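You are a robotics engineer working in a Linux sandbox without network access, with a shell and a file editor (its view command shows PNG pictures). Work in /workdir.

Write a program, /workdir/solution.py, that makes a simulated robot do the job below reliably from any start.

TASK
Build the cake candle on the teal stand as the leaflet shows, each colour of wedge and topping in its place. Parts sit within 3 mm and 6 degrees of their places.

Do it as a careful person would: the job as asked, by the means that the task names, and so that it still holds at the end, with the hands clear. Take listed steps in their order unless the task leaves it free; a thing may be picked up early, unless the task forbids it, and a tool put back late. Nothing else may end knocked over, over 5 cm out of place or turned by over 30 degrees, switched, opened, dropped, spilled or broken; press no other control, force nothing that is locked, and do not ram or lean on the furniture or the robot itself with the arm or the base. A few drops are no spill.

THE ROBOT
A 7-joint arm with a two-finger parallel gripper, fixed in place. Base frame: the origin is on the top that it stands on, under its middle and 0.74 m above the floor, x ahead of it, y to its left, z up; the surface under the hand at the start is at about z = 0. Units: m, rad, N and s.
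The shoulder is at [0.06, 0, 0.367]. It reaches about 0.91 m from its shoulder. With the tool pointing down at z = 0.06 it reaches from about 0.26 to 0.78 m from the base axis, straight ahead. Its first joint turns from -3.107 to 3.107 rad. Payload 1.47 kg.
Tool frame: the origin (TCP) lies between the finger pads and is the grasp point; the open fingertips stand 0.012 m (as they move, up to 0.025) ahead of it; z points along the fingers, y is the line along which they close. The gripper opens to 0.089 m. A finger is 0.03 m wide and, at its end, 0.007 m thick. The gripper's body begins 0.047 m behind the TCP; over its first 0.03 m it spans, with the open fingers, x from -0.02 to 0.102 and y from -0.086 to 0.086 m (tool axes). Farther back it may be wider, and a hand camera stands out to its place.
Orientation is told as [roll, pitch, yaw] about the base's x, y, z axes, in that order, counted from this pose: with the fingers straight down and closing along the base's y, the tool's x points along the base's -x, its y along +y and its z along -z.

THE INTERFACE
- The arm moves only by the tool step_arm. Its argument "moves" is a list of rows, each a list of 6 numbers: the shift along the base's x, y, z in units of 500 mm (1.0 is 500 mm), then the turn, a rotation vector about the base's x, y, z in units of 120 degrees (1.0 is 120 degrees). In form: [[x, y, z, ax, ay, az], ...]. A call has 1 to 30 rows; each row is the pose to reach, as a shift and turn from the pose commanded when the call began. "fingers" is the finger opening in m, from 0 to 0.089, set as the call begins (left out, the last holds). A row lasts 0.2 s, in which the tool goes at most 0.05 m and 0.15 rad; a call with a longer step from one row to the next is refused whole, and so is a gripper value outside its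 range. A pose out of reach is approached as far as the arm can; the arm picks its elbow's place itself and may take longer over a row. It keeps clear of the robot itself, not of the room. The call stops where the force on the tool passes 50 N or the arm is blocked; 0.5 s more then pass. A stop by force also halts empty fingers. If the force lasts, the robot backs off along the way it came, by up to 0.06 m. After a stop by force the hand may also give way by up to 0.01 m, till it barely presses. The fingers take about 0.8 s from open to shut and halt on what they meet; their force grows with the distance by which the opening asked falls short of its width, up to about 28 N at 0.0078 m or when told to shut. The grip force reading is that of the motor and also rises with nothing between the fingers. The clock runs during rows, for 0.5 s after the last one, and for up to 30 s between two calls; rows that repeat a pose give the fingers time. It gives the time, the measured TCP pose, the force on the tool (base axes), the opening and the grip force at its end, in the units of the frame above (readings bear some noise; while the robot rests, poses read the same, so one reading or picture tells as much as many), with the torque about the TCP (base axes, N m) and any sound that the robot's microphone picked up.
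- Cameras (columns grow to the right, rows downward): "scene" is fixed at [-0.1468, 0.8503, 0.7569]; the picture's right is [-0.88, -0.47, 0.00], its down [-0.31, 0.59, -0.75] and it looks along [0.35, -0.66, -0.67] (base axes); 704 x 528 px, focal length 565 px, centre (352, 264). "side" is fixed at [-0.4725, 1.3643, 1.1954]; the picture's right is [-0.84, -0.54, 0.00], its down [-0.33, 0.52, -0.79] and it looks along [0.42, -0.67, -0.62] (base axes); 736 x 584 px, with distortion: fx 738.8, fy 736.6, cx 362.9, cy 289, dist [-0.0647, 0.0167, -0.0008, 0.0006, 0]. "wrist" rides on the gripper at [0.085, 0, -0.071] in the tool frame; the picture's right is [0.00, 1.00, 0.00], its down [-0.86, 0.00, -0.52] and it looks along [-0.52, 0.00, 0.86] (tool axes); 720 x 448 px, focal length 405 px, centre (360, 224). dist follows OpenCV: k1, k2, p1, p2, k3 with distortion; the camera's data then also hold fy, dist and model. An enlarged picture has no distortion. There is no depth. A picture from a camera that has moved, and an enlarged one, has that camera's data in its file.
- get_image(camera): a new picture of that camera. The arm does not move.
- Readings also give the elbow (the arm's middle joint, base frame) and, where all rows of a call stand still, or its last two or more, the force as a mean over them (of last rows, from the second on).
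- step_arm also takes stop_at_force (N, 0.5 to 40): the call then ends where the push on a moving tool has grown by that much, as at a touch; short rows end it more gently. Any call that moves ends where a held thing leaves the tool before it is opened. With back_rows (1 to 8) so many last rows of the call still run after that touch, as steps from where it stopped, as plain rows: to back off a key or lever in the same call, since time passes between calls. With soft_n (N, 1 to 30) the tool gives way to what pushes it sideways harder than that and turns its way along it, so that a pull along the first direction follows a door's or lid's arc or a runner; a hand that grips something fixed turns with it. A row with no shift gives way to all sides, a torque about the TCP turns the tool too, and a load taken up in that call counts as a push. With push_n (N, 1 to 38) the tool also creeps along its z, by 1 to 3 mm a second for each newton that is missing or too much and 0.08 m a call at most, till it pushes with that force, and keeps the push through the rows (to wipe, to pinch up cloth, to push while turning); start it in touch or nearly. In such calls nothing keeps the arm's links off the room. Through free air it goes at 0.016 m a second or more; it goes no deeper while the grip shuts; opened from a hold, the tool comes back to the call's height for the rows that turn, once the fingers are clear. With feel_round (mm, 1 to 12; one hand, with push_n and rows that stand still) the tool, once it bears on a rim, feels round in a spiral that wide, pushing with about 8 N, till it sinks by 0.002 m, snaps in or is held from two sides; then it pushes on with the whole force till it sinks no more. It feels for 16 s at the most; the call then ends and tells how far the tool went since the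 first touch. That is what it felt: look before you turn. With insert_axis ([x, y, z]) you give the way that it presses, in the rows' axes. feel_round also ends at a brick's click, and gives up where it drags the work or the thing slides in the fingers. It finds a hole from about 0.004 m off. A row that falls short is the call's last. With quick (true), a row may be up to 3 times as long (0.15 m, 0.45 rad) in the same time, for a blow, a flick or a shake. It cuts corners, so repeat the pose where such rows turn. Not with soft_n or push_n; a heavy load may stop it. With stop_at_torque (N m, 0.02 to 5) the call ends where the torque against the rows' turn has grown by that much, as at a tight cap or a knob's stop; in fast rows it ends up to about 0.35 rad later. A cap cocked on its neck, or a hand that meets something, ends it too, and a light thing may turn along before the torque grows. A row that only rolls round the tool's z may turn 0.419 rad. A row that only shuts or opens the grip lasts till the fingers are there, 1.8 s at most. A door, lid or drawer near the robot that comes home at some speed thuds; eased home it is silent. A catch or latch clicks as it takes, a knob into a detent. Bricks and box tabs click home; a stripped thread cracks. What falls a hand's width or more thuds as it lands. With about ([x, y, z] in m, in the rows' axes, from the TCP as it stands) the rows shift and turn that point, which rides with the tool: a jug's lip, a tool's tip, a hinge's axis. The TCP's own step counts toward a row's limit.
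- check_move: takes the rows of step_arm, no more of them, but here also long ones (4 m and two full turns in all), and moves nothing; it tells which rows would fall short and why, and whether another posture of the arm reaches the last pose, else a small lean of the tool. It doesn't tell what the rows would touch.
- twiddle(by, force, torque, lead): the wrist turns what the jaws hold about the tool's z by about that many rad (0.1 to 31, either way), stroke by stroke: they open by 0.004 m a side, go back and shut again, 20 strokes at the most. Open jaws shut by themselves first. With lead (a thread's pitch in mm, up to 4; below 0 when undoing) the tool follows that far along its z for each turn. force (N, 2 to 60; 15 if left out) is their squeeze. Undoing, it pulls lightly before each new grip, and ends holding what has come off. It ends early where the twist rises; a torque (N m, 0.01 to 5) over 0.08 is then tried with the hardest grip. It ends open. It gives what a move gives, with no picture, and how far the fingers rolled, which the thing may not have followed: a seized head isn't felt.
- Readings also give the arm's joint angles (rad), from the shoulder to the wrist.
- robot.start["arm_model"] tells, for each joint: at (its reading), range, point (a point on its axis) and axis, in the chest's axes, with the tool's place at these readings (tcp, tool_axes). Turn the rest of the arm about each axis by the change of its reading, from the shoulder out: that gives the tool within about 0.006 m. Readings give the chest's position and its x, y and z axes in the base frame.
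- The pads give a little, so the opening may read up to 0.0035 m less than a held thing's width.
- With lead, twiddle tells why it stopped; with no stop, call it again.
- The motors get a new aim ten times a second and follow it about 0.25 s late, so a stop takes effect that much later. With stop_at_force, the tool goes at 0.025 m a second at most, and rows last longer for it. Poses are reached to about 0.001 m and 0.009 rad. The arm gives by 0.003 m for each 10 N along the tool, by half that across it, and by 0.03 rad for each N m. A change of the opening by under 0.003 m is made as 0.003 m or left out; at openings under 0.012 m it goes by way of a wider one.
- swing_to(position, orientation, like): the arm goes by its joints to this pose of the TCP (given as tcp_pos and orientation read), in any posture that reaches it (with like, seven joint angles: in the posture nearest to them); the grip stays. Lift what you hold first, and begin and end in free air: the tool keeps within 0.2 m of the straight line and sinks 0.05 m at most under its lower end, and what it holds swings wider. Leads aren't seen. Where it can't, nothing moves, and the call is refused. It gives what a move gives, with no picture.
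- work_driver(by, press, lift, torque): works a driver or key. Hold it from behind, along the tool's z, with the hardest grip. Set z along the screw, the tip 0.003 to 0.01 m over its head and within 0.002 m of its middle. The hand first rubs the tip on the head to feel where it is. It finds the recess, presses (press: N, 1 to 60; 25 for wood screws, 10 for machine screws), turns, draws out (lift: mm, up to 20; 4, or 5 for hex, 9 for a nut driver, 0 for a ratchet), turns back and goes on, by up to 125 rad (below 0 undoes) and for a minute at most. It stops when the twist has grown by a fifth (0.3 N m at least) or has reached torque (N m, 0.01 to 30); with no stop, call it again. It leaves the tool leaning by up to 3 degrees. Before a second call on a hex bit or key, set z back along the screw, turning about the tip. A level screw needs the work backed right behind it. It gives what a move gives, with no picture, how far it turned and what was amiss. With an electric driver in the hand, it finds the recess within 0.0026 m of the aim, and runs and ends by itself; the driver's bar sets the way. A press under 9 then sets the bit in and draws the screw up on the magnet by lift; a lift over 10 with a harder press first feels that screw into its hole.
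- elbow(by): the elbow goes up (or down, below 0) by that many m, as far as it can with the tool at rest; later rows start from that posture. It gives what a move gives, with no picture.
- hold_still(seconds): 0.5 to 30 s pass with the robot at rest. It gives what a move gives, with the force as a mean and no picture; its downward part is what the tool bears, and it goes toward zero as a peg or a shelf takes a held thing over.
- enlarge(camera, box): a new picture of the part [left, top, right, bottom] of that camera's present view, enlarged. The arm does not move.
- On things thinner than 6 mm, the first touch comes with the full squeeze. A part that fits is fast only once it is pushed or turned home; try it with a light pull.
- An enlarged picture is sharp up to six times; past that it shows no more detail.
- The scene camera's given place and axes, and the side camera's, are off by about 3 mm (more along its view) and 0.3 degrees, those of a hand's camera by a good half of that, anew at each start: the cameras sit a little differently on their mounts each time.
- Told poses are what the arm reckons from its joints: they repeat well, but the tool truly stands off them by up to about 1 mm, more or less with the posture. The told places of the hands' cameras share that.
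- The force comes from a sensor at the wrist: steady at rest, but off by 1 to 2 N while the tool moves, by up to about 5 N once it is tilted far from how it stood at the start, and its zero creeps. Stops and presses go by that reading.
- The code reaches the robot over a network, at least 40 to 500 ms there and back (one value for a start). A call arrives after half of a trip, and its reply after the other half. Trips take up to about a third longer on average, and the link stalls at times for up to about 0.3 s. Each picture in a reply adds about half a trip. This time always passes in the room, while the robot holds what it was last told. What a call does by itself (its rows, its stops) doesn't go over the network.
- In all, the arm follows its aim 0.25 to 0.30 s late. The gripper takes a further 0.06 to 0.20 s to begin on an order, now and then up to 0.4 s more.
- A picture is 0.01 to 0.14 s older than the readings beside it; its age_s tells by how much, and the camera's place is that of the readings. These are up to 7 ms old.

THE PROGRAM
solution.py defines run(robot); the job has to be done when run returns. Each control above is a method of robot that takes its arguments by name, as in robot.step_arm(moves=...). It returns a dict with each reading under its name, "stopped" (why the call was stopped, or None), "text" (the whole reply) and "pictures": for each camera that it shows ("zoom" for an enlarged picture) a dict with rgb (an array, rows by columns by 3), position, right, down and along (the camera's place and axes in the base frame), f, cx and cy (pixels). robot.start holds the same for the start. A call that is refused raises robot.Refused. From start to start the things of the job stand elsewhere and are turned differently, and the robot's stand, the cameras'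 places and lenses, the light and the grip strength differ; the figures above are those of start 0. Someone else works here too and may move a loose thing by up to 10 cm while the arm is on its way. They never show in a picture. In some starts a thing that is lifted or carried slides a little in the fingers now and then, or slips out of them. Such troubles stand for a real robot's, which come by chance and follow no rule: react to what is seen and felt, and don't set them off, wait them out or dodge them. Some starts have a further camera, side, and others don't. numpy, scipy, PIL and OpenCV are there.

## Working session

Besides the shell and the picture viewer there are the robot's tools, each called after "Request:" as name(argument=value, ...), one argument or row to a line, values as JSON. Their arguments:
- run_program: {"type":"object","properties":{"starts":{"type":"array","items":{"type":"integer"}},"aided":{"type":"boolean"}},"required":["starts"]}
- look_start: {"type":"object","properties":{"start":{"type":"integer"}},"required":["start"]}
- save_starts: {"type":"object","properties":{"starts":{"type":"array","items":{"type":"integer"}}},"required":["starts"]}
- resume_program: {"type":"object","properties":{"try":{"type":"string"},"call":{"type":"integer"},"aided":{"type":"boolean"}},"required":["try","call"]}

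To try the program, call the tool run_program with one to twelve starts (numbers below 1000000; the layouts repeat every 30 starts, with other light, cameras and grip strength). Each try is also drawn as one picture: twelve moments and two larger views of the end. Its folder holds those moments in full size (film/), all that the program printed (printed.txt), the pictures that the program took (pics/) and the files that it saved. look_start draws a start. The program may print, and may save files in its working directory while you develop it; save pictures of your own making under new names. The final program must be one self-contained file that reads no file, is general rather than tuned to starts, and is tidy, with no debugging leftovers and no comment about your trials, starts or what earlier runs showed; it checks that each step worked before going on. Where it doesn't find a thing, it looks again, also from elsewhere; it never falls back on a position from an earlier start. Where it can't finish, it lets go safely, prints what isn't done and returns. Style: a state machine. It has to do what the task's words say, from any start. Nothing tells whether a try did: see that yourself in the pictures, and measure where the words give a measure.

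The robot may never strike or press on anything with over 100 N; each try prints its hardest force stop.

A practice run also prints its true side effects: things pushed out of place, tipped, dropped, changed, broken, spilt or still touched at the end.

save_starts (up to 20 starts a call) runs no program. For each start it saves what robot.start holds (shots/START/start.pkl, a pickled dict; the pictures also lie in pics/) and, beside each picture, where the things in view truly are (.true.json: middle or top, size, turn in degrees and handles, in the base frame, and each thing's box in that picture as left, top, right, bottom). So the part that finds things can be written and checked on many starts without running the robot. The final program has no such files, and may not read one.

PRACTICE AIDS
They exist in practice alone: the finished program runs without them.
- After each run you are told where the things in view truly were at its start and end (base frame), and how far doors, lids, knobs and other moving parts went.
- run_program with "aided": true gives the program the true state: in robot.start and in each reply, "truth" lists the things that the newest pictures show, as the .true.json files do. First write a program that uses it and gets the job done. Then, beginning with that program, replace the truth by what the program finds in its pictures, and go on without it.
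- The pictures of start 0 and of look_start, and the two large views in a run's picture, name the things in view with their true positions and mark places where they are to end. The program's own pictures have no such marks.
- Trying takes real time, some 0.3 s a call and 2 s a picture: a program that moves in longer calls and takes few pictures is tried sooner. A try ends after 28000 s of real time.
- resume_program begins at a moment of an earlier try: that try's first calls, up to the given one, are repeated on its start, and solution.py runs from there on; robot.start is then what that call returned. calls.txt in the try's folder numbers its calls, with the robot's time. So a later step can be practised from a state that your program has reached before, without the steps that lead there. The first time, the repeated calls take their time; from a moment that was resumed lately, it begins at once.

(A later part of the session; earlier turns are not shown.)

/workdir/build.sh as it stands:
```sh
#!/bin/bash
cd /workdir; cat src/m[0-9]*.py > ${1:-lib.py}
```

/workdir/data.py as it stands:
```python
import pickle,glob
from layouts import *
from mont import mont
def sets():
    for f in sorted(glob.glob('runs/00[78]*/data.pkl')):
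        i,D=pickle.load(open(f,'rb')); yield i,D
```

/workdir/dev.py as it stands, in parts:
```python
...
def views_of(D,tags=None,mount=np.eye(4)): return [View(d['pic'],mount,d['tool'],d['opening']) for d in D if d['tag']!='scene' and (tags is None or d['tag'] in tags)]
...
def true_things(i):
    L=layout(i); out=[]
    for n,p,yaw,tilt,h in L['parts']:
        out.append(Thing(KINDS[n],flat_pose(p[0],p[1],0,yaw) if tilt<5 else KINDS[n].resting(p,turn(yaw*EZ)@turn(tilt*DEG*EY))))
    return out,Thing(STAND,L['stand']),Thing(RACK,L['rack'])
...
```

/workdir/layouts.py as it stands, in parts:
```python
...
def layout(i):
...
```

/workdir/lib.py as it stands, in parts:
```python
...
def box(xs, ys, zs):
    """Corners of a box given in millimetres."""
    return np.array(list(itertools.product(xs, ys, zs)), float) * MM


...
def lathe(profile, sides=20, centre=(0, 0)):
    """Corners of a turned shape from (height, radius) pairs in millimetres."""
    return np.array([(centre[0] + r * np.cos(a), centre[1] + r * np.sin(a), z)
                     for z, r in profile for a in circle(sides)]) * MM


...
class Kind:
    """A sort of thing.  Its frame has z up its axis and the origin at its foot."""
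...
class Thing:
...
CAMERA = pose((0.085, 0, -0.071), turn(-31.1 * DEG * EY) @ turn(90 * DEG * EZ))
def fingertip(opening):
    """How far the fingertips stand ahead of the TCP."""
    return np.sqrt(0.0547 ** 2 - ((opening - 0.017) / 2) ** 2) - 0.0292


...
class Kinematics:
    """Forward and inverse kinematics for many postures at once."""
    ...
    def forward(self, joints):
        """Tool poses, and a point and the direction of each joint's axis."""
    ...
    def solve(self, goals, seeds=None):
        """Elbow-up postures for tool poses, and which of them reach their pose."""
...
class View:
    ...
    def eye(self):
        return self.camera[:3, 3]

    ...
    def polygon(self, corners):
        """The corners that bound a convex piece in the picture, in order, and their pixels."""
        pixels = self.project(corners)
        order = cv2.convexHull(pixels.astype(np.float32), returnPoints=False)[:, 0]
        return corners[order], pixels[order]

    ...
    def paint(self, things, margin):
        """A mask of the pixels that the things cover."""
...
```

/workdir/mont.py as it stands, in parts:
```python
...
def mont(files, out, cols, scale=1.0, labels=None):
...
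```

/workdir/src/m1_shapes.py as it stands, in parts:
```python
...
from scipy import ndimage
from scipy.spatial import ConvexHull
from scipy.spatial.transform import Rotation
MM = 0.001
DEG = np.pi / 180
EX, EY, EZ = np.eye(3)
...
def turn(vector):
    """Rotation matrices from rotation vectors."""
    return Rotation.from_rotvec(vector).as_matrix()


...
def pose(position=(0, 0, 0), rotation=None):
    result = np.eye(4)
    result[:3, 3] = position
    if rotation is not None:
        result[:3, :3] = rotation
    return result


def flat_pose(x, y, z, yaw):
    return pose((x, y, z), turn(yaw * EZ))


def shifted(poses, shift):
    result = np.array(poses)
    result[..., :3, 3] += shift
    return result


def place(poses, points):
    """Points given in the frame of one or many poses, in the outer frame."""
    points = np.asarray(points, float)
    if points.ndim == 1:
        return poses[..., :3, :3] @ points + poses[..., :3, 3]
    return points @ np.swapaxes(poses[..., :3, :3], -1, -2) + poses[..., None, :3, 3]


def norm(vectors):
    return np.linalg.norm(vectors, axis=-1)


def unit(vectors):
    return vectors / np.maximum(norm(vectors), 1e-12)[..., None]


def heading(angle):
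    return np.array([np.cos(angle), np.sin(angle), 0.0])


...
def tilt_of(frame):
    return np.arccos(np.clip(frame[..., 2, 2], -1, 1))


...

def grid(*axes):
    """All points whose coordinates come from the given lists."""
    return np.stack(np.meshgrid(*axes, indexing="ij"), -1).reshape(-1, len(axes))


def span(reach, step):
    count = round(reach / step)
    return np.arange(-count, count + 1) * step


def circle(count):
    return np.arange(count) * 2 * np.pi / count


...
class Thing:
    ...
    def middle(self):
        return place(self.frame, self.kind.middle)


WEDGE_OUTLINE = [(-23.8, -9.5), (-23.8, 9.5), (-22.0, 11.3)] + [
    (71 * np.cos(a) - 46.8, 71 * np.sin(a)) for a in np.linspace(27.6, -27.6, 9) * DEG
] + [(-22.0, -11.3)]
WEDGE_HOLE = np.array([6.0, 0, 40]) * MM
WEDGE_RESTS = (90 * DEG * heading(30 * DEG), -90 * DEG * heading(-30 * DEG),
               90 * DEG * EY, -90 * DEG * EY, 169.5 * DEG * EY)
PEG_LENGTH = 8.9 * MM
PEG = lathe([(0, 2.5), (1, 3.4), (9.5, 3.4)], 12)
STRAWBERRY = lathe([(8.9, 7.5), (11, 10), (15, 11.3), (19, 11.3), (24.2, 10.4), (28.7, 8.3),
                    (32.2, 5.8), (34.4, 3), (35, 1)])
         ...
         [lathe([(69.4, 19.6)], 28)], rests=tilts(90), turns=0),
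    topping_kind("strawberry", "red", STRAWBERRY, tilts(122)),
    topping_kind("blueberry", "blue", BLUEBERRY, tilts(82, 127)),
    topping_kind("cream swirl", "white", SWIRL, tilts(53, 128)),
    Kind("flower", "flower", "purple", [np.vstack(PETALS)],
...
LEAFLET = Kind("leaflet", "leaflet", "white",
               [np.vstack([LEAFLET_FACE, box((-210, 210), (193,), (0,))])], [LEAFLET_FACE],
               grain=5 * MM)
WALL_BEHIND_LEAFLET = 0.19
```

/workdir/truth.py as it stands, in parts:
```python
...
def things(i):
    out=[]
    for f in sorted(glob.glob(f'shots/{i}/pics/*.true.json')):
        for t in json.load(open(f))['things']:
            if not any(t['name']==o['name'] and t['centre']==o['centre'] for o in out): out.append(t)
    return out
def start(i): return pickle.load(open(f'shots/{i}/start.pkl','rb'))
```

View /workdir/tmp/a.png

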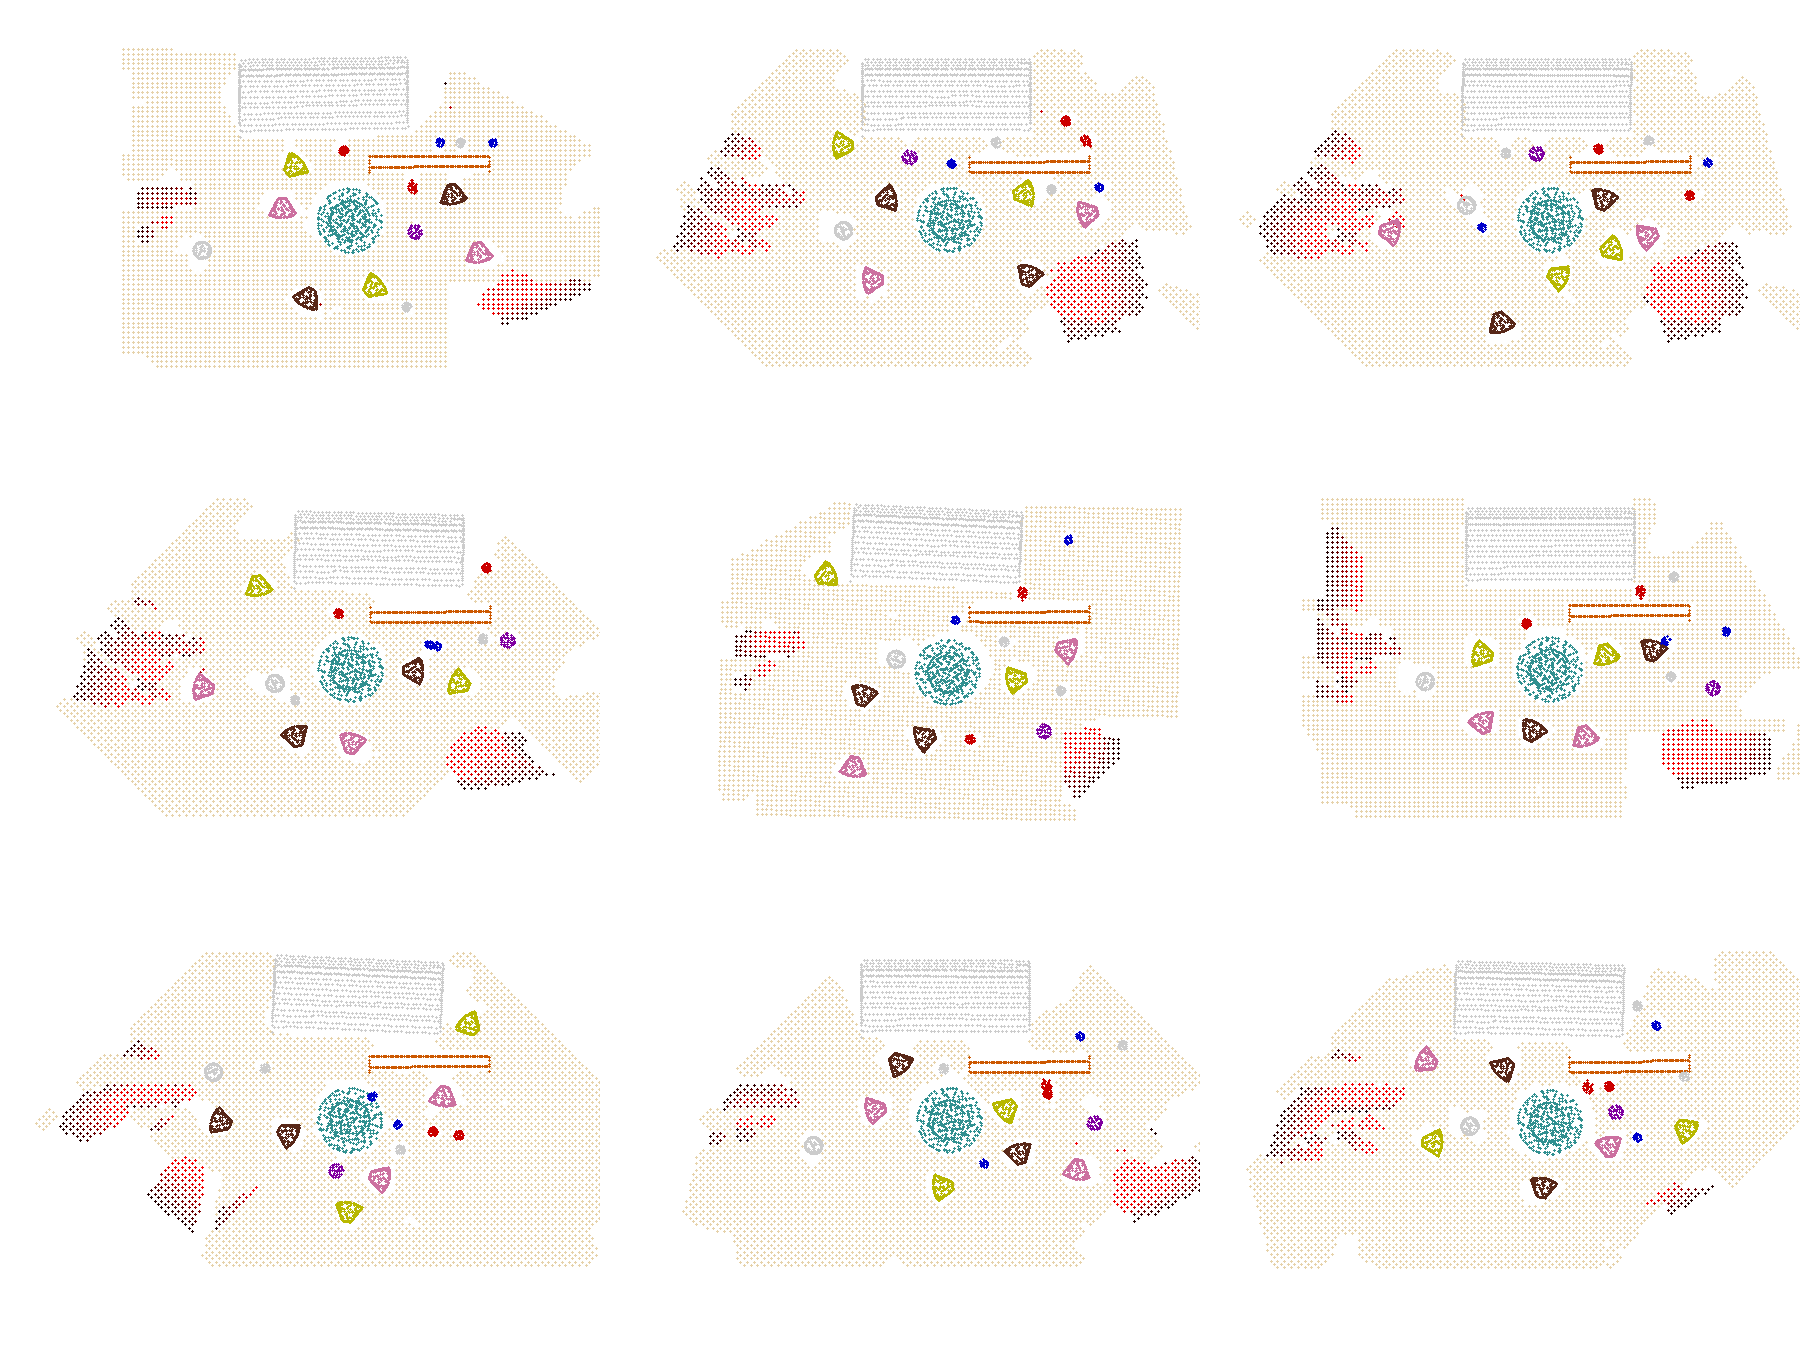

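View /workdir/tmp/b.png

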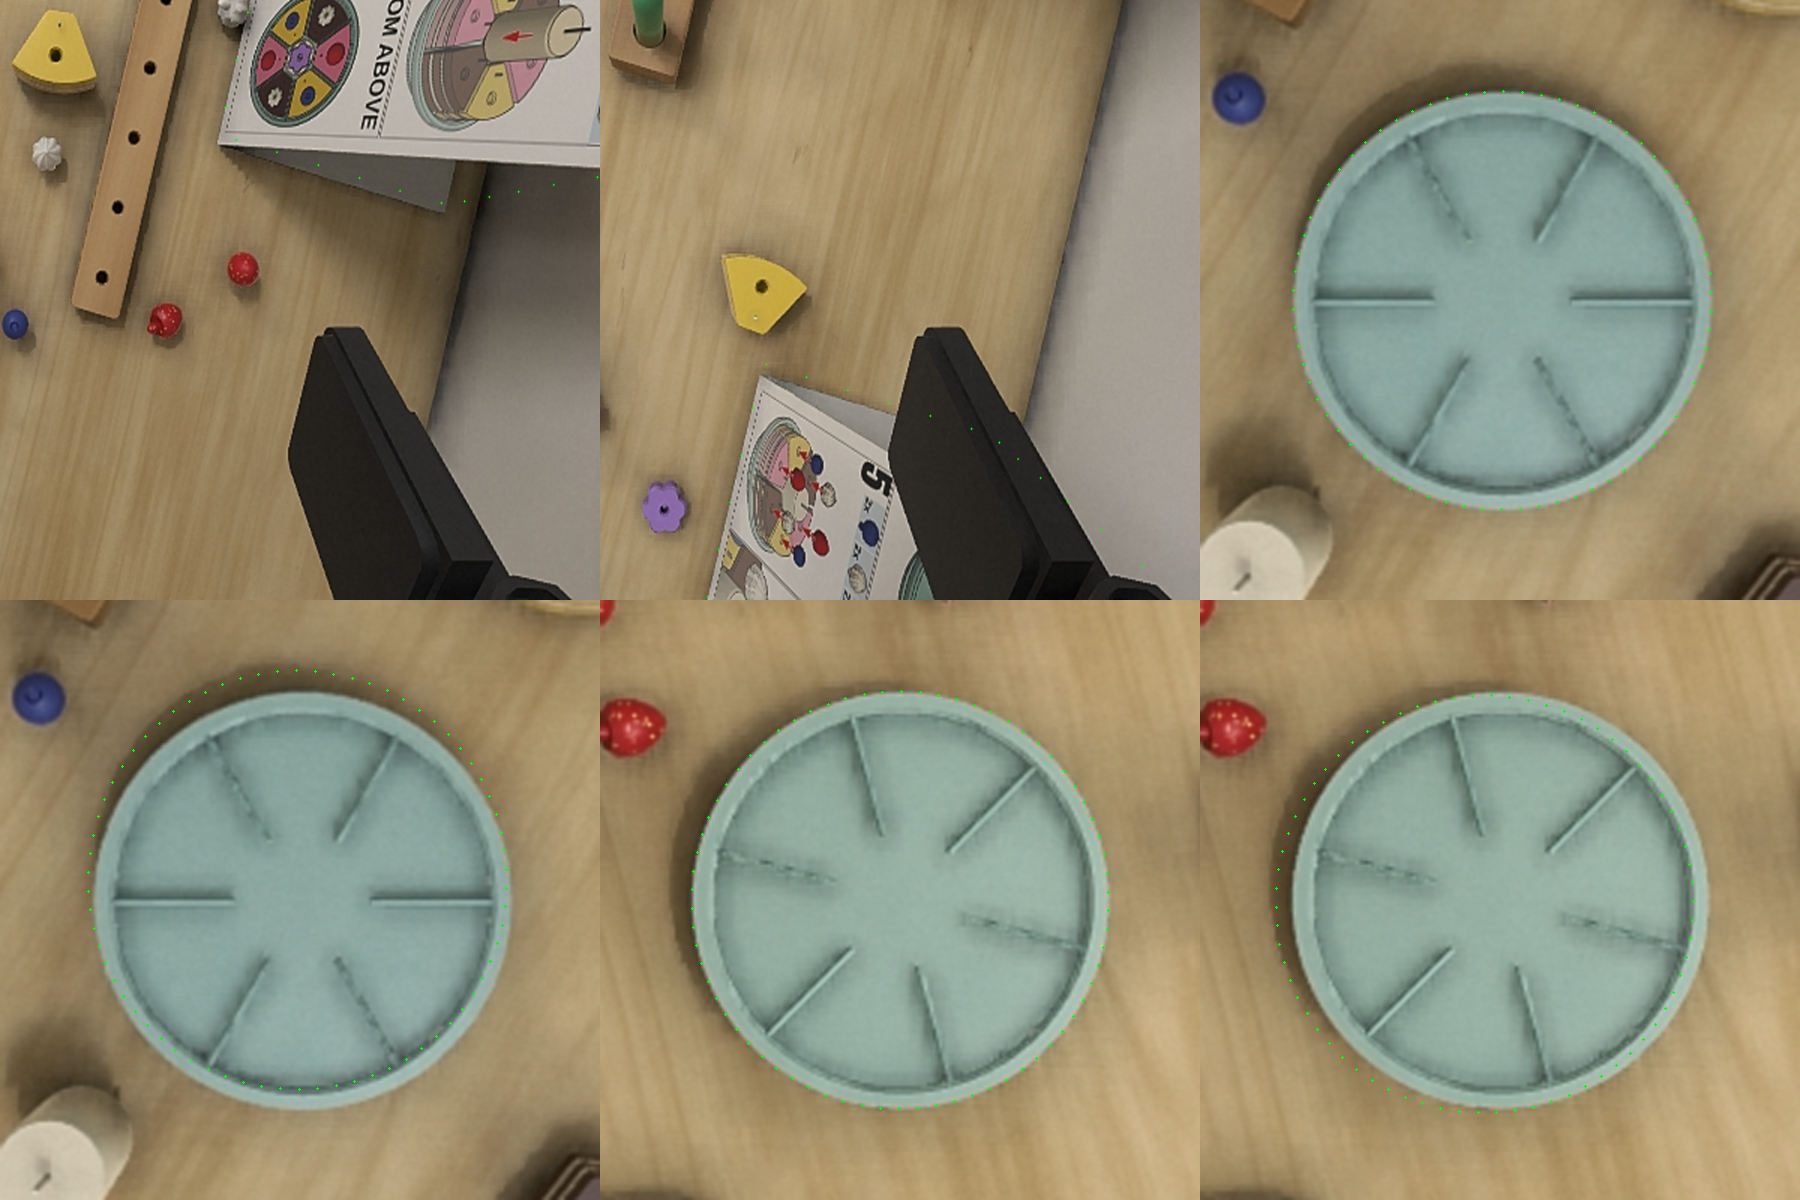

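```bash
cd /workdir
cat > tmp/a.py <<'E'
import sys; sys.path.insert(0,'.')
from dev import *
K=Kinematics(start(0)); print(K.limits.round(2).tolist())
for q in([0,0,0,0,0,0,0],[0,.3,0,1.8,0,1.0,0],[0,-.1,0,1.6,0,1.6,0],[0,-.2,0,1.7,0,1.5,0]):
    T,p,a=K.forward(np.array([q],float)); print(q,T[0].round(2)[:3].tolist()); print(p[0].round(3).tolist())
ROB=Kind('robot','robot','black',[box((-140,140),(-130,213),(70,100)),lathe([(0,90),(70,90)],20,(60,0)),lathe([(100,70),(440,70)],16,(60,0)),lathe([(100,30),(900,30)],10,(-100,170))],[])
ims=[]
for i,D in sets():
    V=views_of(D,['survey']); v=max(V,key=lambda v:v.paint([Thing(ROB,np.eye(4))],0).sum()); im=v.rgb[:,:,::-1].copy(); im=(255*(im/255.)**.6).astype(np.uint8)
    for s in ROB.solids:
        s=s.copy(); s[:,2]=np.minimum(s[:,2],.36); cv2.polylines(im,[v.polygon(s)[1].round().astype(np.int32)],True,(0,255,0))
    ims.append(im)
mont(ims[:6],'tmp/a.png',3,.8)
E
python3 tmp/a.py
```

```text
[[-3.05, 3.05], [-2.02, 2.06], [-3.05, 3.05], [-0.05, 3.16], [-3.05, 3.05], [-1.66, 3.11], [-3.05, 3.05]]
[0, 0, 0, 0, 0, 0, 0] [[-1.0, -0.0, -0.0, -0.04], [0.0, -1.0, -0.0, -0.0], [-0.0, -0.0, 1.0, 1.25]]
[[0.06, -0.0, 0.367], [0.06, -0.0, 0.367], [0.06, -0.0, 0.66], [0.112, -0.0, 0.66], [0.035, -0.0, 1.003], [0.035, -0.0, 1.003], [-0.041, -0.0, 1.1]]
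[0, 0.3, 0, 1.8, 0, 1.0, 0] [[1.0, -0.0, 0.04, 0.62], [-0.0, -1.0, -0.0, -0.0], [0.04, 0.0, -1.0, 0.28]]
[[0.06, -0.0, 0.367], [0.06, -0.0, 0.367], [0.146, -0.0, 0.647], [0.197, -0.0, 0.632], [0.531, -0.0, 0.526], [0.531, -0.0, 0.526], [0.611, -0.0, 0.432]]
[0, -0.1, 0, 1.6, 0, 1.6, 0] [[1.0, -0.0, 0.04, 0.51], [-0.0, -1.0, 0.0, -0.0], [0.04, -0.0, -1.0, 0.52]]
[[0.06, -0.0, 0.367], [0.06, -0.0, 0.367], [0.031, -0.0, 0.659], [0.083, -0.0, 0.664], [0.419, -0.0, 0.765], [0.419, -0.0, 0.765], [0.499, -0.0, 0.672]]
[0, -0.2, 0, 1.7, 0, 1.5, 0] [[0.99, -0.0, 0.14, 0.5], [-0.0, -1.0, 0.0, -0.0], [0.14, -0.0, -0.99, 0.53]]
[[0.06, -0.0, 0.367], [0.06, -0.0, 0.367], [0.002, -0.0, 0.654], [0.053, -0.0, 0.665], [0.389, -0.0, 0.766], [0.389, -0.0, 0.766], [0.478, -0.0, 0.681]]
```

View /workdir/tmp/a.png

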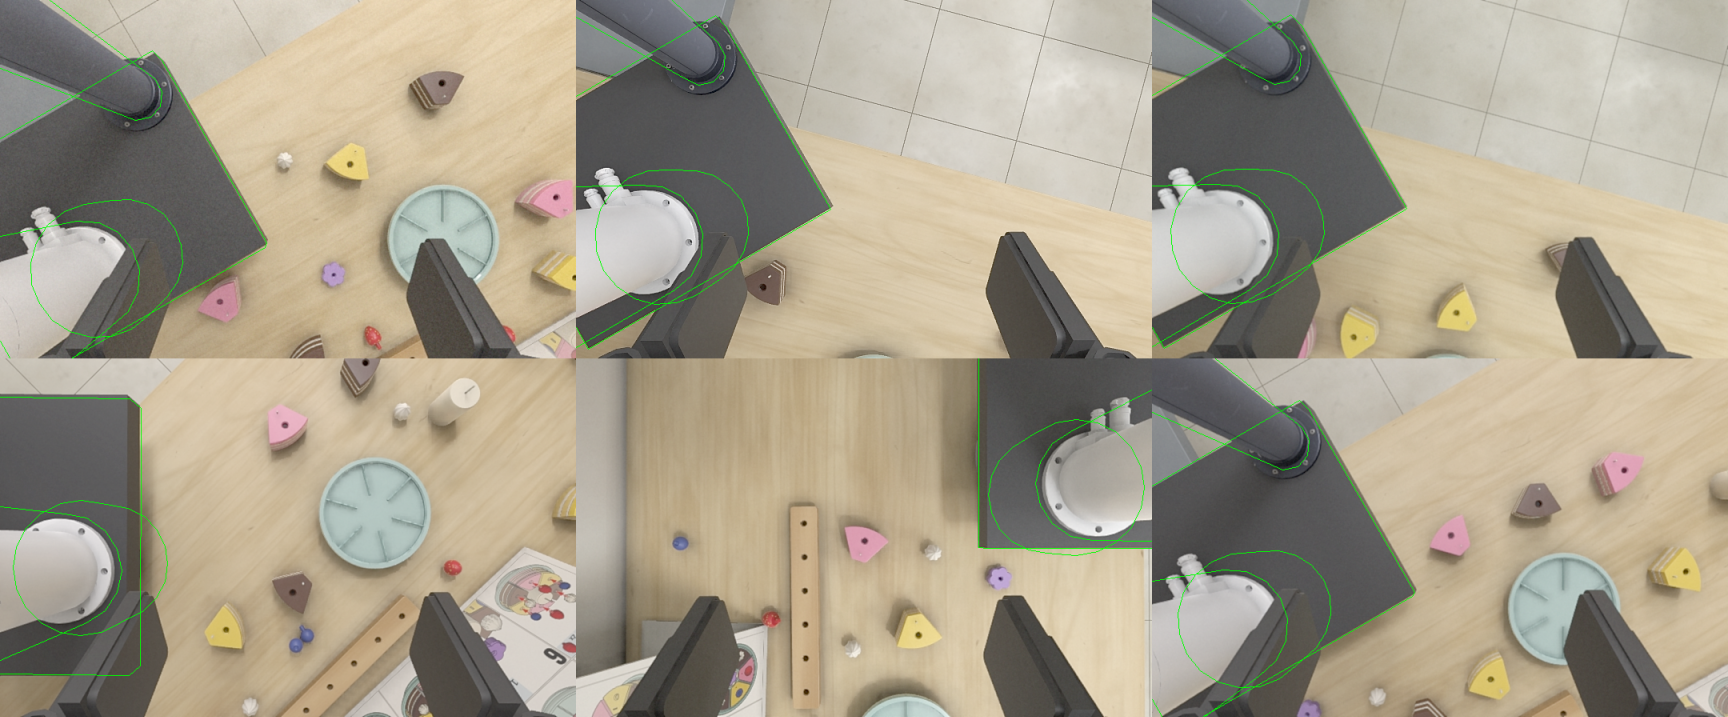

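```bash
cd /workdir && python3 - <<'E'
s=open('src/m1_shapes.py').read()
s=s.replace("WALL_BEHIND_LEAFLET = 0.19\n",'''WALL_BEHIND_LEAFLET = 0.19
ROBOT = Kind("robot", "robot", "black",
             [box((-140, 140), (-130, 213), (70, 100)), lathe([(0, 90), (70, 90)], 20, (60, 0)),
              lathe([(100, 68), (440, 68)], 16, (60, 0)),
              lathe([(100, 35), (900, 35)], 10, (-100, 170))], [], grain=6 * MM)
''')
s=s.replace('''        return place(self.frame, self.kind.middle)
''','''        return place(self.frame, self.kind.middle)

    @property
    def upright(self):
        return tilt_of(self.frame) < 25 * DEG

    def holds(self, points):
        """Whether each point lies inside the thing."""
        local = place(np.linalg.inv(self.frame), points)
        return np.any([(local @ walls[:, :3].T + walls[:, 3]).max(-1) < 0
                       for walls in self.kind.walls], 0)
''')
s=s.replace("from scipy.spatial import ConvexHull","from scipy.spatial import ConvexHull, KDTree")
s=s.replace('''def grid(*axes):''','''def chunks(count, size):
    return [slice(start, start + size) for start in range(0, count, size)]


def grid(*axes):''')
open('src/m1_shapes.py','w').write(s)
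E
cat > src/m5_plan.py <<'E'


# ---------------------------------------------------------------- keeping clear

BASE_AXIS = np.array([0.06, 0, 0])
ROOMY = 12 * MM
TIGHTEST = 0.3 * MM
RAISED_POSTURE = np.array([0, -0.25, 0, 2.05, 0, 1.35, 0])

# Balls that fill one finger, from the middle of its tip's inner edge, and the hand's body,
# from the TCP: places in millimetres and a radius.  The body's have a margin built in.
FINGER_BALLS = (
    (np.vstack([grid(span(12, 4), [3.7], [-4.3, -8]),
                grid([-12, 12], [3.7], np.arange(-12, -37, -4))]), 3.7),
    (grid([-3, 3], [7.3], np.arange(-15, -40, -6)), 6.5))
BODY_BALLS = (
    (np.vstack([grid([4], [-30, -10, 10, 30], [-69]), [(92, 0, -82), (62, 0, -100)],
                grid([-36], [-12, 12], [-96])]), 25),
    (grid([0], [-17, 17], [-100, -125, -150]), 41),
    (grid([0], [0], [-175, -205, -235]), 55))


def hand_balls(openings):
    """Groups of balls that fill the hand at each opening, in the tool's frame."""
    openings = np.asarray(openings, float)[:, None, None]
    pad = openings / 2 * EY + fingertip(openings) * EZ
    knuckle = (42 * MM + 0.36 * openings) * EY - (38 * MM + 0.08 * openings) * EZ
    heel = pad + 9 * MM * EY - 42 * MM * EZ
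    links = np.concatenate([heel, (2 * heel + knuckle) / 3, (heel + 2 * knuckle) / 3, knuckle,
                            knuckle - 16 * MM * EZ, knuckle - 32 * MM * EZ], 1)
    one_side = [(pad + places * MM, radius * MM) for places, radius in FINGER_BALLS]
    groups = [(np.concatenate([places, places * (1, -1, 1)], 1), radius)
              for places, radius in one_side + [(links, 13 * MM)]]
    return groups + [(places * MM, radius * MM) for places, radius in BODY_BALLS]


class Obstacles:
    """How much room the hand, the arm and a carried part have among the things."""

    def __init__(self, kinematics, things, foreign, leaflet):
        self.kinematics, self.things, self.leaflet = kinematics, things, leaflet
        self.tree = KDTree(np.vstack([place(t.frame, t.kind.cloud) for t in things] + [foreign]))

    def gaps(self, centres, radius):
        gaps = self.tree.query(centres, distance_upper_bound=radius + 2 * ROOMY)[0]
        if self.leaflet:
            behind = (centres - self.leaflet.frame[:3, 3]) @ self.leaflet.frame[:3, 1]
            gaps = np.minimum(gaps, np.minimum(centres[..., 2], WALL_BEHIND_LEAFLET - behind))
        else:
            outward = norm((centres - BASE_AXIS)[..., :2])
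            gaps = np.minimum(gaps, np.minimum(centres[..., 2] - 0.28, 0.56 - outward))
        return gaps.min(-1) - radius

    def hand_room(self, tools, openings):
        return np.min([self.gaps(tools[:, None, :3, 3] + places @ np.swapaxes(
            tools[:, :3, :3], 1, 2), radius) for places, radius in hand_balls(
                np.broadcast_to(openings, len(tools)))], 0)

    def arm_room(self, joints):
        points = self.kinematics.forward(joints)[1]
        shares = np.linspace(0, 1, 7)[:, None]
        forearm = points[:, None, 3] * (1 - shares) + points[:, None, 5] * shares
        return self.gaps(np.concatenate([forearm, points[:, None, 6]], 1), 70 * MM)

    def visit(self, tools, ways, openings):
        """Room for going straight from the end of each way to its pose, at the narrow and
        the wide opening there; and the postures at the ways' ends."""
        room = self.hand_room(tools, openings[0])
        joints = np.zeros((len(tools), 7))
        for share in (0, 0.1, 0.25, 0.45, 0.7, 1):
            fit = np.flatnonzero(room > TIGHTEST)
            if not len(fit):
                break
            poses = shifted(tools[fit], share * ways[fit])
            room[fit] = np.minimum(room[fit], self.hand_room(poses, openings[1][fit]))
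            if share in (0, 1):
                joints[fit], good = self.kinematics.solve(poses, joints[fit] if share else None)
                room[fit] = np.where(good, np.minimum(room[fit], self.arm_room(joints[fit])), -1)
        return room, joints

    def swing_is_clear(self, start, end, opening, load):
        """Whether the arm can go by its joints between two postures."""
        steps = int(np.abs(end - start).max() / 0.03) + 5
        joints = np.linspace(start, end, steps)
        tools = self.kinematics.forward(joints)[0]
        room = np.minimum(self.hand_room(tools, opening), self.arm_room(joints))
        if load is not None:
            room = np.minimum(room, self.gaps(place(tools, load), 0))
        places = tools[:, :3, 3]
        needed = np.minimum(room[0] + 0.1 * norm(places - places[0]),
                            room[-1] + 0.1 * norm(places - places[-1])) - 3 * MM
        sinks = places[:, 2].min() < min(places[0, 2], places[-1, 2]) - 0.04
        return not sinks and np.all(room >= np.minimum(needed, ROOMY))

    def route(self, start, end, opening, load):
        """Postures by which the arm gets to a posture, rising no more than it must."""
        def raised(joints, share):
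            return joints + share * (RAISED_POSTURE - joints) * (0, 1, 1, 1, 1, 1, 0)

        shares = (0, 0.12, 0.3, 0.6, 1)
        for first, last in sorted(itertools.product(shares, shares), key=sum):
            stops = [start, raised(start, first), raised(end, last), end]
            legs = [(a, b) for a, b in itertools.pairwise(stops) if np.any(a != b)]
            if all(self.swing_is_clear(a, b, opening, load) for a, b in legs):
                return [stop for a, b in legs for stop in np.linspace(
                    a, b, int(np.max(np.abs(b - a) / (1.1, 1, 1, 1, 1.6, 1.6, 7))) + 2)[1:]]
        return None


def crowding(room):
    """The cost of working with so little room."""
    return np.where(room > TIGHTEST, (np.maximum(6 * MM - room, 0) / (3 * MM)) ** 2, np.inf)


def effort(joints, present):
    """The cost of a posture: far to go, or near the ends of the wrist's range."""
    return (0.1 * norm(joints - present) + 0.3 * np.maximum(np.abs(joints[:, 4]) - 1.2, 0)
            + 2 * np.maximum(np.abs(joints[:, 6]) - 2.6, 0))


# ---------------------------------------------------------------- planning a transfer

PICK_HOVER = 65 * MM
RELEASE_GAP = 9 * MM
TOPPING_WAISTS = {"strawberry": (18, 22.9), "blueberry": (17.8, 20), "cream swirl": (15.5, 23.4)}


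@dataclass
class Goal:
    """Where a part may be set down, from how high above, and at what cost."""
    frame: np.ndarray
    hover: float
    cost: float = 0.0


@dataclass
class Transfer:
    """How to take a part: the tool's frame in the part's, and the way out from there."""
    grasp: np.ndarray
    width: float
    opening: float
    way: np.ndarray
    joints: np.ndarray
    goal: Goal
    cost: float


def pinches(part):
    """Where two flat pads can hold a part: middle and axis in its frame, width and cost."""
    kind, up = part.kind, part.frame[2, :3]
    level = [unit(np.cross(up, np.cross(heading(a), up))) for a in circle(24)]
    if kind.family == "wedge":
        found = [((0.25, 0, 30), EX, 48, 0)]
        for side in (1, -1):
            found.append(((2.2, -8 * side, 28), heading(119.5 * side * DEG), 57.4, 1))
        if not part.upright:
            found = [((0.25, 0, 20), EX, 48, 0), ((5, 0, 20), EZ, 40, 0)]
    elif kind.family == "flower":
        found = [((0, 0, 7), heading(a + 30 * DEG), 32.3, 0) for a in circle(6)[:3]]
    else:
        height, width = TOPPING_WAISTS.get(kind.name, (56 if part.upright else 40, 42))
        axes = level[:12] if part.upright else [unit(np.cross(up, EZ))]
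        if kind.name == "blueberry" and not part.upright:
            axes = [turn(a * up) @ axes[0] for a in span(75 * DEG, 15 * DEG)]
        found = [((0, 0, height), axis, width, 2 * abs(axis[2])) for axis in axes]
    return [(np.array(middle) * MM, way * axis, width * MM, cost)
            for middle, axis, width, cost in found if abs(axis @ up) < 0.5 for way in (1, -1)]


def grasps(part):
    """Ways to hold a part: tool frames in the part's frame, widths and costs."""
    depths = {"wedge": ((10, 0), (3, 1)), "candle": ((10, 0),), "flower": ((5.5, 0),),
              "topping": ((8, 0), (6.5, 0.3), (5, 0.8))}[part.kind.family]
    leans = np.array([0, 10, 20, 32, 45, 60]) * DEG
    options = [(way * lean, across * MM, depth * MM,
                cost + (lean / (30 * DEG)) ** 2 + 0.6 * (across / 6) ** 2)
               for lean in leans for way in ((1, -1) if lean else (1,))
               for across in (0, -5, 5, -9, 9) for depth, cost in depths]
    lean, across, depth, costs = np.array(options).T
    found = []
    for middle, axis, width, cost in pinches(part):
        down = unit(np.cross(axis, np.cross(axis, part.frame[2, :3])))
        frames = np.tile(np.eye(4), (len(options), 1, 1))
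        frames[:, :3, :3] = np.c_[np.cross(axis, down), axis, down] @ turn(lean[:, None] * EY)
        frames[:, :3, 3] = (middle - across[:, None] * frames[:, :3, 0]
                            - (fingertip(width) - depth)[:, None] * frames[:, :3, 2])
        corners = place(np.linalg.inv(frames), part.kind.corners)
        on_pad = (np.abs(corners[..., 0]) < 16 * MM) & (corners[..., 2] < fingertip(width))
        fits = ~np.any(on_pad & (np.abs(corners[..., 1]) > width / 2 + MM)
                       | (corners[..., 2] < -42 * MM), 1)
        found.append((frames[fits], np.full(fits.sum(), width), costs[fits] + cost))
    return [np.concatenate(column) for column in zip(*found)] if found else [np.zeros(0)] * 3


def distinct(rows):
    """The first of each group of like rows, and each row's group."""
    _, firsts, groups = np.unique(np.round(rows, 4) + 0.0, axis=0, return_index=True,
                                  return_inverse=True)
    return firsts, groups.ravel()


def pick_costs(obstacles, part, tools, widths, present):
    """For tool poses on a part: the cost, opening, way out and posture of the best visit."""
    best = (np.full(len(tools), np.inf), np.zeros(len(tools)), np.zeros((len(tools), 3)),
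            np.zeros((len(tools), 7)))
    corners = place(part.frame, part.kind.corners)
    overhangs = [t for t in obstacles.things if t.kind.family in ("stand", "robot")]
    for slanted, gap, extra in ((0, 16, 0), (0, 7, 1), (1, 16, 0.5), (1, 7, 1.5)):
        rows = np.flatnonzero(best[0] > extra + 0.5)
        if slanted and corners[:, 2].min() > 3 * MM or not len(rows):
            continue
        ways = PICK_HOVER * (-tools[rows, :3, 2] if slanted else np.tile(EZ, (len(rows), 1)))
        openings = widths[rows] + gap * MM
        room, joints = obstacles.visit(tools[rows], ways, (widths[rows], openings))
        costs = extra + crowding(room) + effort(joints, present)
        firsts, groups = distinct(ways)
        caught = np.array([any(t.holds(corners + share * way).any() for t in overhangs
                               for share in (0.12, 0.2, 0.3, 0.45, 0.7, 1))
                           for way in ways[firsts]])
        better = (costs < best[0][rows]) & ~caught[groups]
        for column, values in zip(best, (costs, openings, ways, joints)):
            column[rows[better]] = values[better]
    return best


def set_down_costs(obstacles, tools, hovers, widths):
    """For tool poses at goals: the cost of the visit, and the posture above it."""
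    firsts, groups = distinct(np.c_[tools[:, :3].reshape(-1, 12), hovers, widths])
    room, joints = obstacles.visit(tools[firsts], hovers[firsts, None] * EZ,
                                   (widths[firsts], widths[firsts] + RELEASE_GAP))
    lean = np.arccos(np.clip(-tools[:, 2, 2], -1, 1))
    return (crowding(room) + effort(joints, joints))[groups] + (lean / (45 * DEG)) ** 2, \
        joints[groups]


def plan_transfer(obstacles, part, goals, present):
    """The cheapest way to take a part and set it down at one of the goals, or None."""
    frames, widths, costs = grasps(part)
    goal_frames = np.array([goal.frame for goal in goals])
    goal_costs, hovers = np.array([(goal.cost, goal.hover) for goal in goals]).T
    best = None
    for low, high in itertools.pairwise((-1, 1, 2.5, 5, np.inf)):
        rows = np.flatnonzero((costs > low) & (costs <= high))
        if best and best.cost < low + 1 or not len(rows):
            continue
        leans = np.arccos(np.clip(-frames[rows, :3, 2] @ goal_frames[:, 2, :3].T, -1, 1))
        rows, leans = rows[leans.min(1) < 85 * DEG], leans[leans.min(1) < 85 * DEG]
        if not len(rows):
            continue
        picks, openings, ways, joints = pick_costs(obstacles, part, part.frame @ frames[rows],
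                                                   widths[rows], present)
        floor = (picks + costs[rows])[:, None] + goal_costs + (leans / (45 * DEG)) ** 2
        floor[leans > 85 * DEG] = np.inf
        order = np.argsort(floor, None)[:np.isfinite(floor).sum()]
        for chunk in chunks(min(len(order), 12000), 600):
            pick, goal = np.unravel_index(order[chunk], floor.shape)
            if best and floor[pick[0], goal[0]] > best.cost - 0.3:
                break
            totals = picks[pick] + costs[rows[pick]] + goal_costs[goal] + set_down_costs(
                obstacles, goal_frames[goal] @ frames[rows[pick]], hovers[goal],
                widths[rows[pick]])[0]
            k = totals.argmin()
            if totals[k] < (best.cost if best else np.inf):
                best = Transfer(frames[rows[pick[k]]], widths[rows[pick[k]]], openings[pick[k]],
                                ways[pick[k]], joints[pick[k]], goals[goal[k]], totals[k])
    return best


def camera_tools(targets, directions, distance, rolls=12):
    """Tool poses that show each target above the fingers, from each direction."""
    tools = []
    for target, direction in itertools.product(targets, directions):
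        across = unit(np.cross(direction, EX + 0.01 * EY))
        camera = pose(target + distance * direction,
                      np.c_[across, np.cross(across, direction), -direction])
        tools += [camera @ pose(rotation=turn(roll * EZ) @ turn(-7 * DEG * EX))
                  for roll in circle(rolls)]
    return np.array(tools) @ np.linalg.inv(CAMERA)


def leaning(lean, bearings):
    """Directions that lean so far from straight up."""
    return [np.cos(lean) * EZ + np.sin(lean) * heading(b) for b in bearings]
E
./build.sh; cat > plantest.py <<'E'
from dev import *
def world(i):
    P,S,R=true_things(i); L=layout(i).get('leaflet'); L=(L if L is not None else S.frame@pose((.02,.305,0)))@pose((0,-.0965,0))
    return P,S,R,Thing(LEAFLET,L)
def desc(t,part):
    if t is None: return None
    T=part.frame@t.grasp; G=t.goal.frame@t.grasp
    return 'c%.1f pick%d place%d op%d way%d'%(t.cost,180-tilt_of(T)/DEG,180-tilt_of(G)/DEG,(t.opening-t.width)*1e3,np.arccos(t.way[2]/norm(t.way))/DEG)
if __name__=='__main__':
  for i in map(int,sys.argv[1:]):
    P,S,R,L=world(i); K=Kinematics(start(i)); q=np.array(start(i)['joint angles']); RB=Thing(ROBOT,np.eye(4)); left=list(P); out=[]; W=[]
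    def go(name,goals):
        p=[p for p in left if p.kind.name==name][0]; left.remove(p); t0=time.time()
        O=Obstacles(K,[t for t in P+[S,R,L,RB] if t is not p],np.zeros((0,3)),L); t=plan_transfer(O,p,goals,RAISED_POSTURE); d=desc(t,p)
        if t is None or t.cost>1.5 or time.time()-t0>1: out.append('%s r%.2f t%d: %s %.1fs'%(name,norm((p.middle-BASE_AXIS)[:2]),tilt_of(p.frame)/DEG,d,time.time()-t0))
        p.frame=goals[0].frame; return p
    for k in range(6): W.append(go(('pink','brown','yellow')[k%3]+' wedge',[Goal(S.frame@flat_pose(0,0,.03,(k*60-90)*DEG)@pose((.0468,0,0)),.06)]))
    spin=lambda f,h:[Goal(f@flat_pose(0,0,0,a),h) for a in circle(24)]
    go('candle',spin(S.frame@pose((0,0,.03)),.06))
    for k in range(6): go(('strawberry','cream swirl','blueberry')[k%3],spin(W[k].frame@pose(WEDGE_HOLE-.0065*EZ),.045))
    go('flower',spin(S.frame@pose((0,0,.1)),.05)[::4])
    print(i,'; '.join(out))
E
python3 plantest.py 0 1 2 3 5 8 9 14 16 18 19
```

```text
0 pink wedge r0.57 t0: c0.4 pick9 place9 op16 way0 2.5s; brown wedge r0.44 t0: c2.2 pick20 place20 op16 way0 1.1s; pink wedge r0.53 t0: c1.9 pick9 place9 op16 way0 0.3s; brown wedge r0.27 t0: c6.2 pick32 place32 op16 way0 2.3s; yellow wedge r0.33 t0: None 2.0s; candle r0.57 t0: c1.5 pick20 place20 op16 way0 5.1s; strawberry r0.29 t0: c1.2 pick9 place9 op16 way0 5.2s; cream swirl r0.49 t0: c2.4 pick9 place9 op16 way0 13.4s; blueberry r0.43 t0: c1.3 pick9 place9 op16 way0 4.6s; strawberry r0.52 t0: c0.5 pick0 place0 op16 way0 1.1s; cream swirl r0.22 t0: c2.7 pick9 place9 op16 way10 9.7s; blueberry r0.21 t0: c2.2 pick20 place19 op16 way0 13.0s; flower r0.13 t0: c9.1 pick32 place32 op16 way0 0.7s
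1 pink wedge r0.17 t0: None 0.8s; yellow wedge r0.37 t0: None 2.7s; candle r0.81 t0: c2.9 pick32 place32 op16 way0 1.8s; strawberry r0.59 t0: c0.5 pick0 place0 op16 way0 1.2s; cream swirl r0.29 t0: c1.2 pick0 place0 op16 way0 3.1s; blueberry r0.45 t0: c1.1 pick0 place0 op16 way0 2.3s; strawberry r0.40 t121: None 0.3s; cream swirl r0.43 t128: None 0.3s; blueberry r0.41 t0: c0.6 pick0 place0 op16 way0 1.1s; flower r0.32 t0: c3.5 pick0 place0 op16 way0 0.8s
2 yellow wedge r0.78 t0: None 0.7s; brown wedge r0.70 t0: c1.9 pick0 place0 op16 way0 1.1s; yellow wedge r0.46 t0: None 2.2s; candle r0.69 t0: c1.5 pick20 place20 op16 way0 2.2s; strawberry r0.50 t0: c0.5 pick0 place0 op16 way0 2.0s; cream swirl r0.73 t0: c2.3 pick10 place9 op16 way0 8.4s; blueberry r0.59 t0: c0.6 pick0 place0 op16 way0 1.4s; strawberry r0.32 t0: c0.5 pick0 place0 op16 way0 1.8s; cream swirl r0.22 t0: c2.8 pick10 place9 op16 way10 6.6s; blueberry r0.39 t0: c0.7 pick0 place0 op16 way0 1.6s; flower r0.51 t0: c3.5 pick0 place0 op16 way0 1.0s
3 yellow wedge r0.74 t0: c1.5 pick9 place9 op16 way0 0.1s; yellow wedge r0.31 t0: None 1.5s; candle r0.81 t0: c2.8 pick32 place32 op16 way0 1.9s; strawberry r0.45 t121: None 0.2s; cream swirl r0.60 t0: c1.1 pick0 place0 op16 way0 4.1s; blueberry r0.43 t0: c0.6 pick0 place0 op16 way0 1.6s; strawberry r0.33 t0: c0.5 pick0 place0 op16 way0 2.9s; cream swirl r0.20 t0: c3.5 pick19 place20 op16 way0 5.9s; blueberry r0.39 t0: c0.6 pick0 place0 op16 way0 1.5s; flower r0.30 t0: c3.5 pick0 place0 op16 way0 0.8s
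5 brown wedge r0.15 t0: c3.4 pick32 place32 op16 way0 0.4s; pink wedge r0.19 t0: c2.5 pick20 place20 op16 way0 0.4s; yellow wedge r0.29 t0: None 1.9s; candle r0.62 t0: c1.4 pick19 place20 op16 way0 6.8s; strawberry r0.37 t121: None 0.4s; cream swirl r0.43 t128: None 0.1s; blueberry r0.26 t0: c1.4 pick9 place9 op16 way0 3.6s; strawberry r0.43 t0: c0.5 pick0 place0 op16 way0 2.5s; cream swirl r0.27 t0: c1.8 pick0 place0 op16 way0 7.3s; blueberry r0.46 t0: c0.6 pick0 place0 op16 way0 1.9s; flower r0.55 t0: c3.5 pick0 place0 op16 way0 0.8s
8 brown wedge r0.21 t0: c2.1 pick10 place9 op16 way10 1.0s; yellow wedge r0.24 t0: None 1.4s; candle r0.53 t0: c1.4 pick19 place19 op16 way0 6.8s; strawberry r0.47 t0: c0.5 pick0 place0 op16 way0 1.5s; cream swirl r0.52 t0: c1.3 pick0 place0 op16 way0 5.0s; blueberry r0.14 t0: c3.7 pick32 place32 op16 way0 7.0s; strawberry r0.31 t0: c0.5 pick0 place0 op16 way0 1.6s; cream swirl r0.46 t0: c1.2 pick0 place0 op16 way0 6.6s; blueberry r0.22 t0: c1.8 pick9 place9 op16 way10 4.6s; flower r0.22 t0: c5.9 pick10 place9 op16 way0 0.8s
9 brown wedge r0.25 t0: c1.9 pick9 place9 op16 way0 0.2s; pink wedge r0.51 t0: c4.2 pick32 place32 op16 way0 0.9s; yellow wedge r0.38 t0: None 1.8s; candle r0.65 t0: c1.4 pick20 place20 op16 way0 7.1s; strawberry r0.13 t0: c3.6 pick32 place32 op16 way0 7.0s; cream swirl r0.34 t0: c1.1 pick0 place0 op16 way0 4.6s; blueberry r0.27 t0: c1.1 pick0 place0 op16 way0 2.8s; cream swirl r0.35 t0: c1.1 pick0 place0 op16 way0 4.5s; blueberry r0.30 t0: c0.5 pick0 place0 op16 way0 1.6s; flower r0.25 t0: c4.8 pick0 place0 op16 way0 0.9s
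14 yellow wedge r0.82 t0: None 0.7s; yellow wedge r0.28 t0: None 3.3s; candle r0.56 t0: c1.4 pick20 place19 op16 way0 5.8s; strawberry r0.46 t121: None 0.1s; cream swirl r0.38 t0: c1.2 pick0 place0 op16 way0 2.9s; blueberry r0.56 t0: c1.4 pick9 place9 op16 way0 1.7s; strawberry r0.32 t0: c0.5 pick0 place0 op16 way0 3.2s; cream swirl r0.20 t0: c3.5 pick20 place19 op16 way0 8.6s; blueberry r0.50 t0: c0.5 pick0 place0 op16 way0 1.1s; flower r0.15 t0: c9.1 pick32 place31 op16 way0 0.4s
16 brown wedge r0.29 t0: c1.8 pick0 place0 op16 way0 1.0s; yellow wedge r0.35 t0: None 1.7s; candle r0.72 t0: c1.5 pick19 place20 op16 way0 4.7s; strawberry r0.55 t0: c0.5 pick0 place0 op16 way0 2.0s; cream swirl r0.21 t0: c3.5 pick20 place20 op16 way0 16.9s; blueberry r0.30 t127: None 0.6s; strawberry r0.43 t121: None 0.1s; cream swirl r0.45 t0: c1.1 pick0 place0 op16 way0 3.3s; blueberry r0.31 t0: c0.6 pick0 place0 op16 way0 1.0s; flower r0.17 t0: c7.6 pick20 place20 op16 way20 0.8s
18 brown wedge r0.20 t0: c2.5 pick20 place20 op16 way0 1.2s; yellow wedge r0.84 t0: None 1.5s; candle r0.31 t0: c1.4 pick20 place19 op16 way0 5.8s; cream swirl r0.38 t0: c1.1 pick0 place0 op16 way0 6.4s; blueberry r0.54 t82: None 2.0s; cream swirl r0.56 t0: c1.1 pick0 place0 op16 way0 5.5s; blueberry r0.57 t0: c0.5 pick0 place0 op16 way0 1.5s; flower r0.40 t0: c3.5 pick0 place0 op16 way0 0.9s
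19 pink wedge r0.18 t0: c3.0 pick19 place20 op16 way20 0.4s; yellow wedge r0.40 t0: None 1.4s; candle r0.84 t0: c4.4 pick32 place32 op16 way0 1.8s; strawberry r0.34 t0: c1.9 pick0 place0 op16 way0 3.0s; cream swirl r0.59 t0: c1.1 pick0 place0 op16 way0 4.7s; blueberry r0.42 t0: c0.6 pick0 place0 op16 way0 1.9s; strawberry r0.36 t121: None 0.4s; cream swirl r0.37 t0: c1.2 pick0 place0 op16 way0 6.0s; blueberry r0.41 t0: c0.6 pick0 place0 op16 way0 2.6s; flower r0.21 t0: c6.0 pick9 place9 op16 way0 1.3s
```

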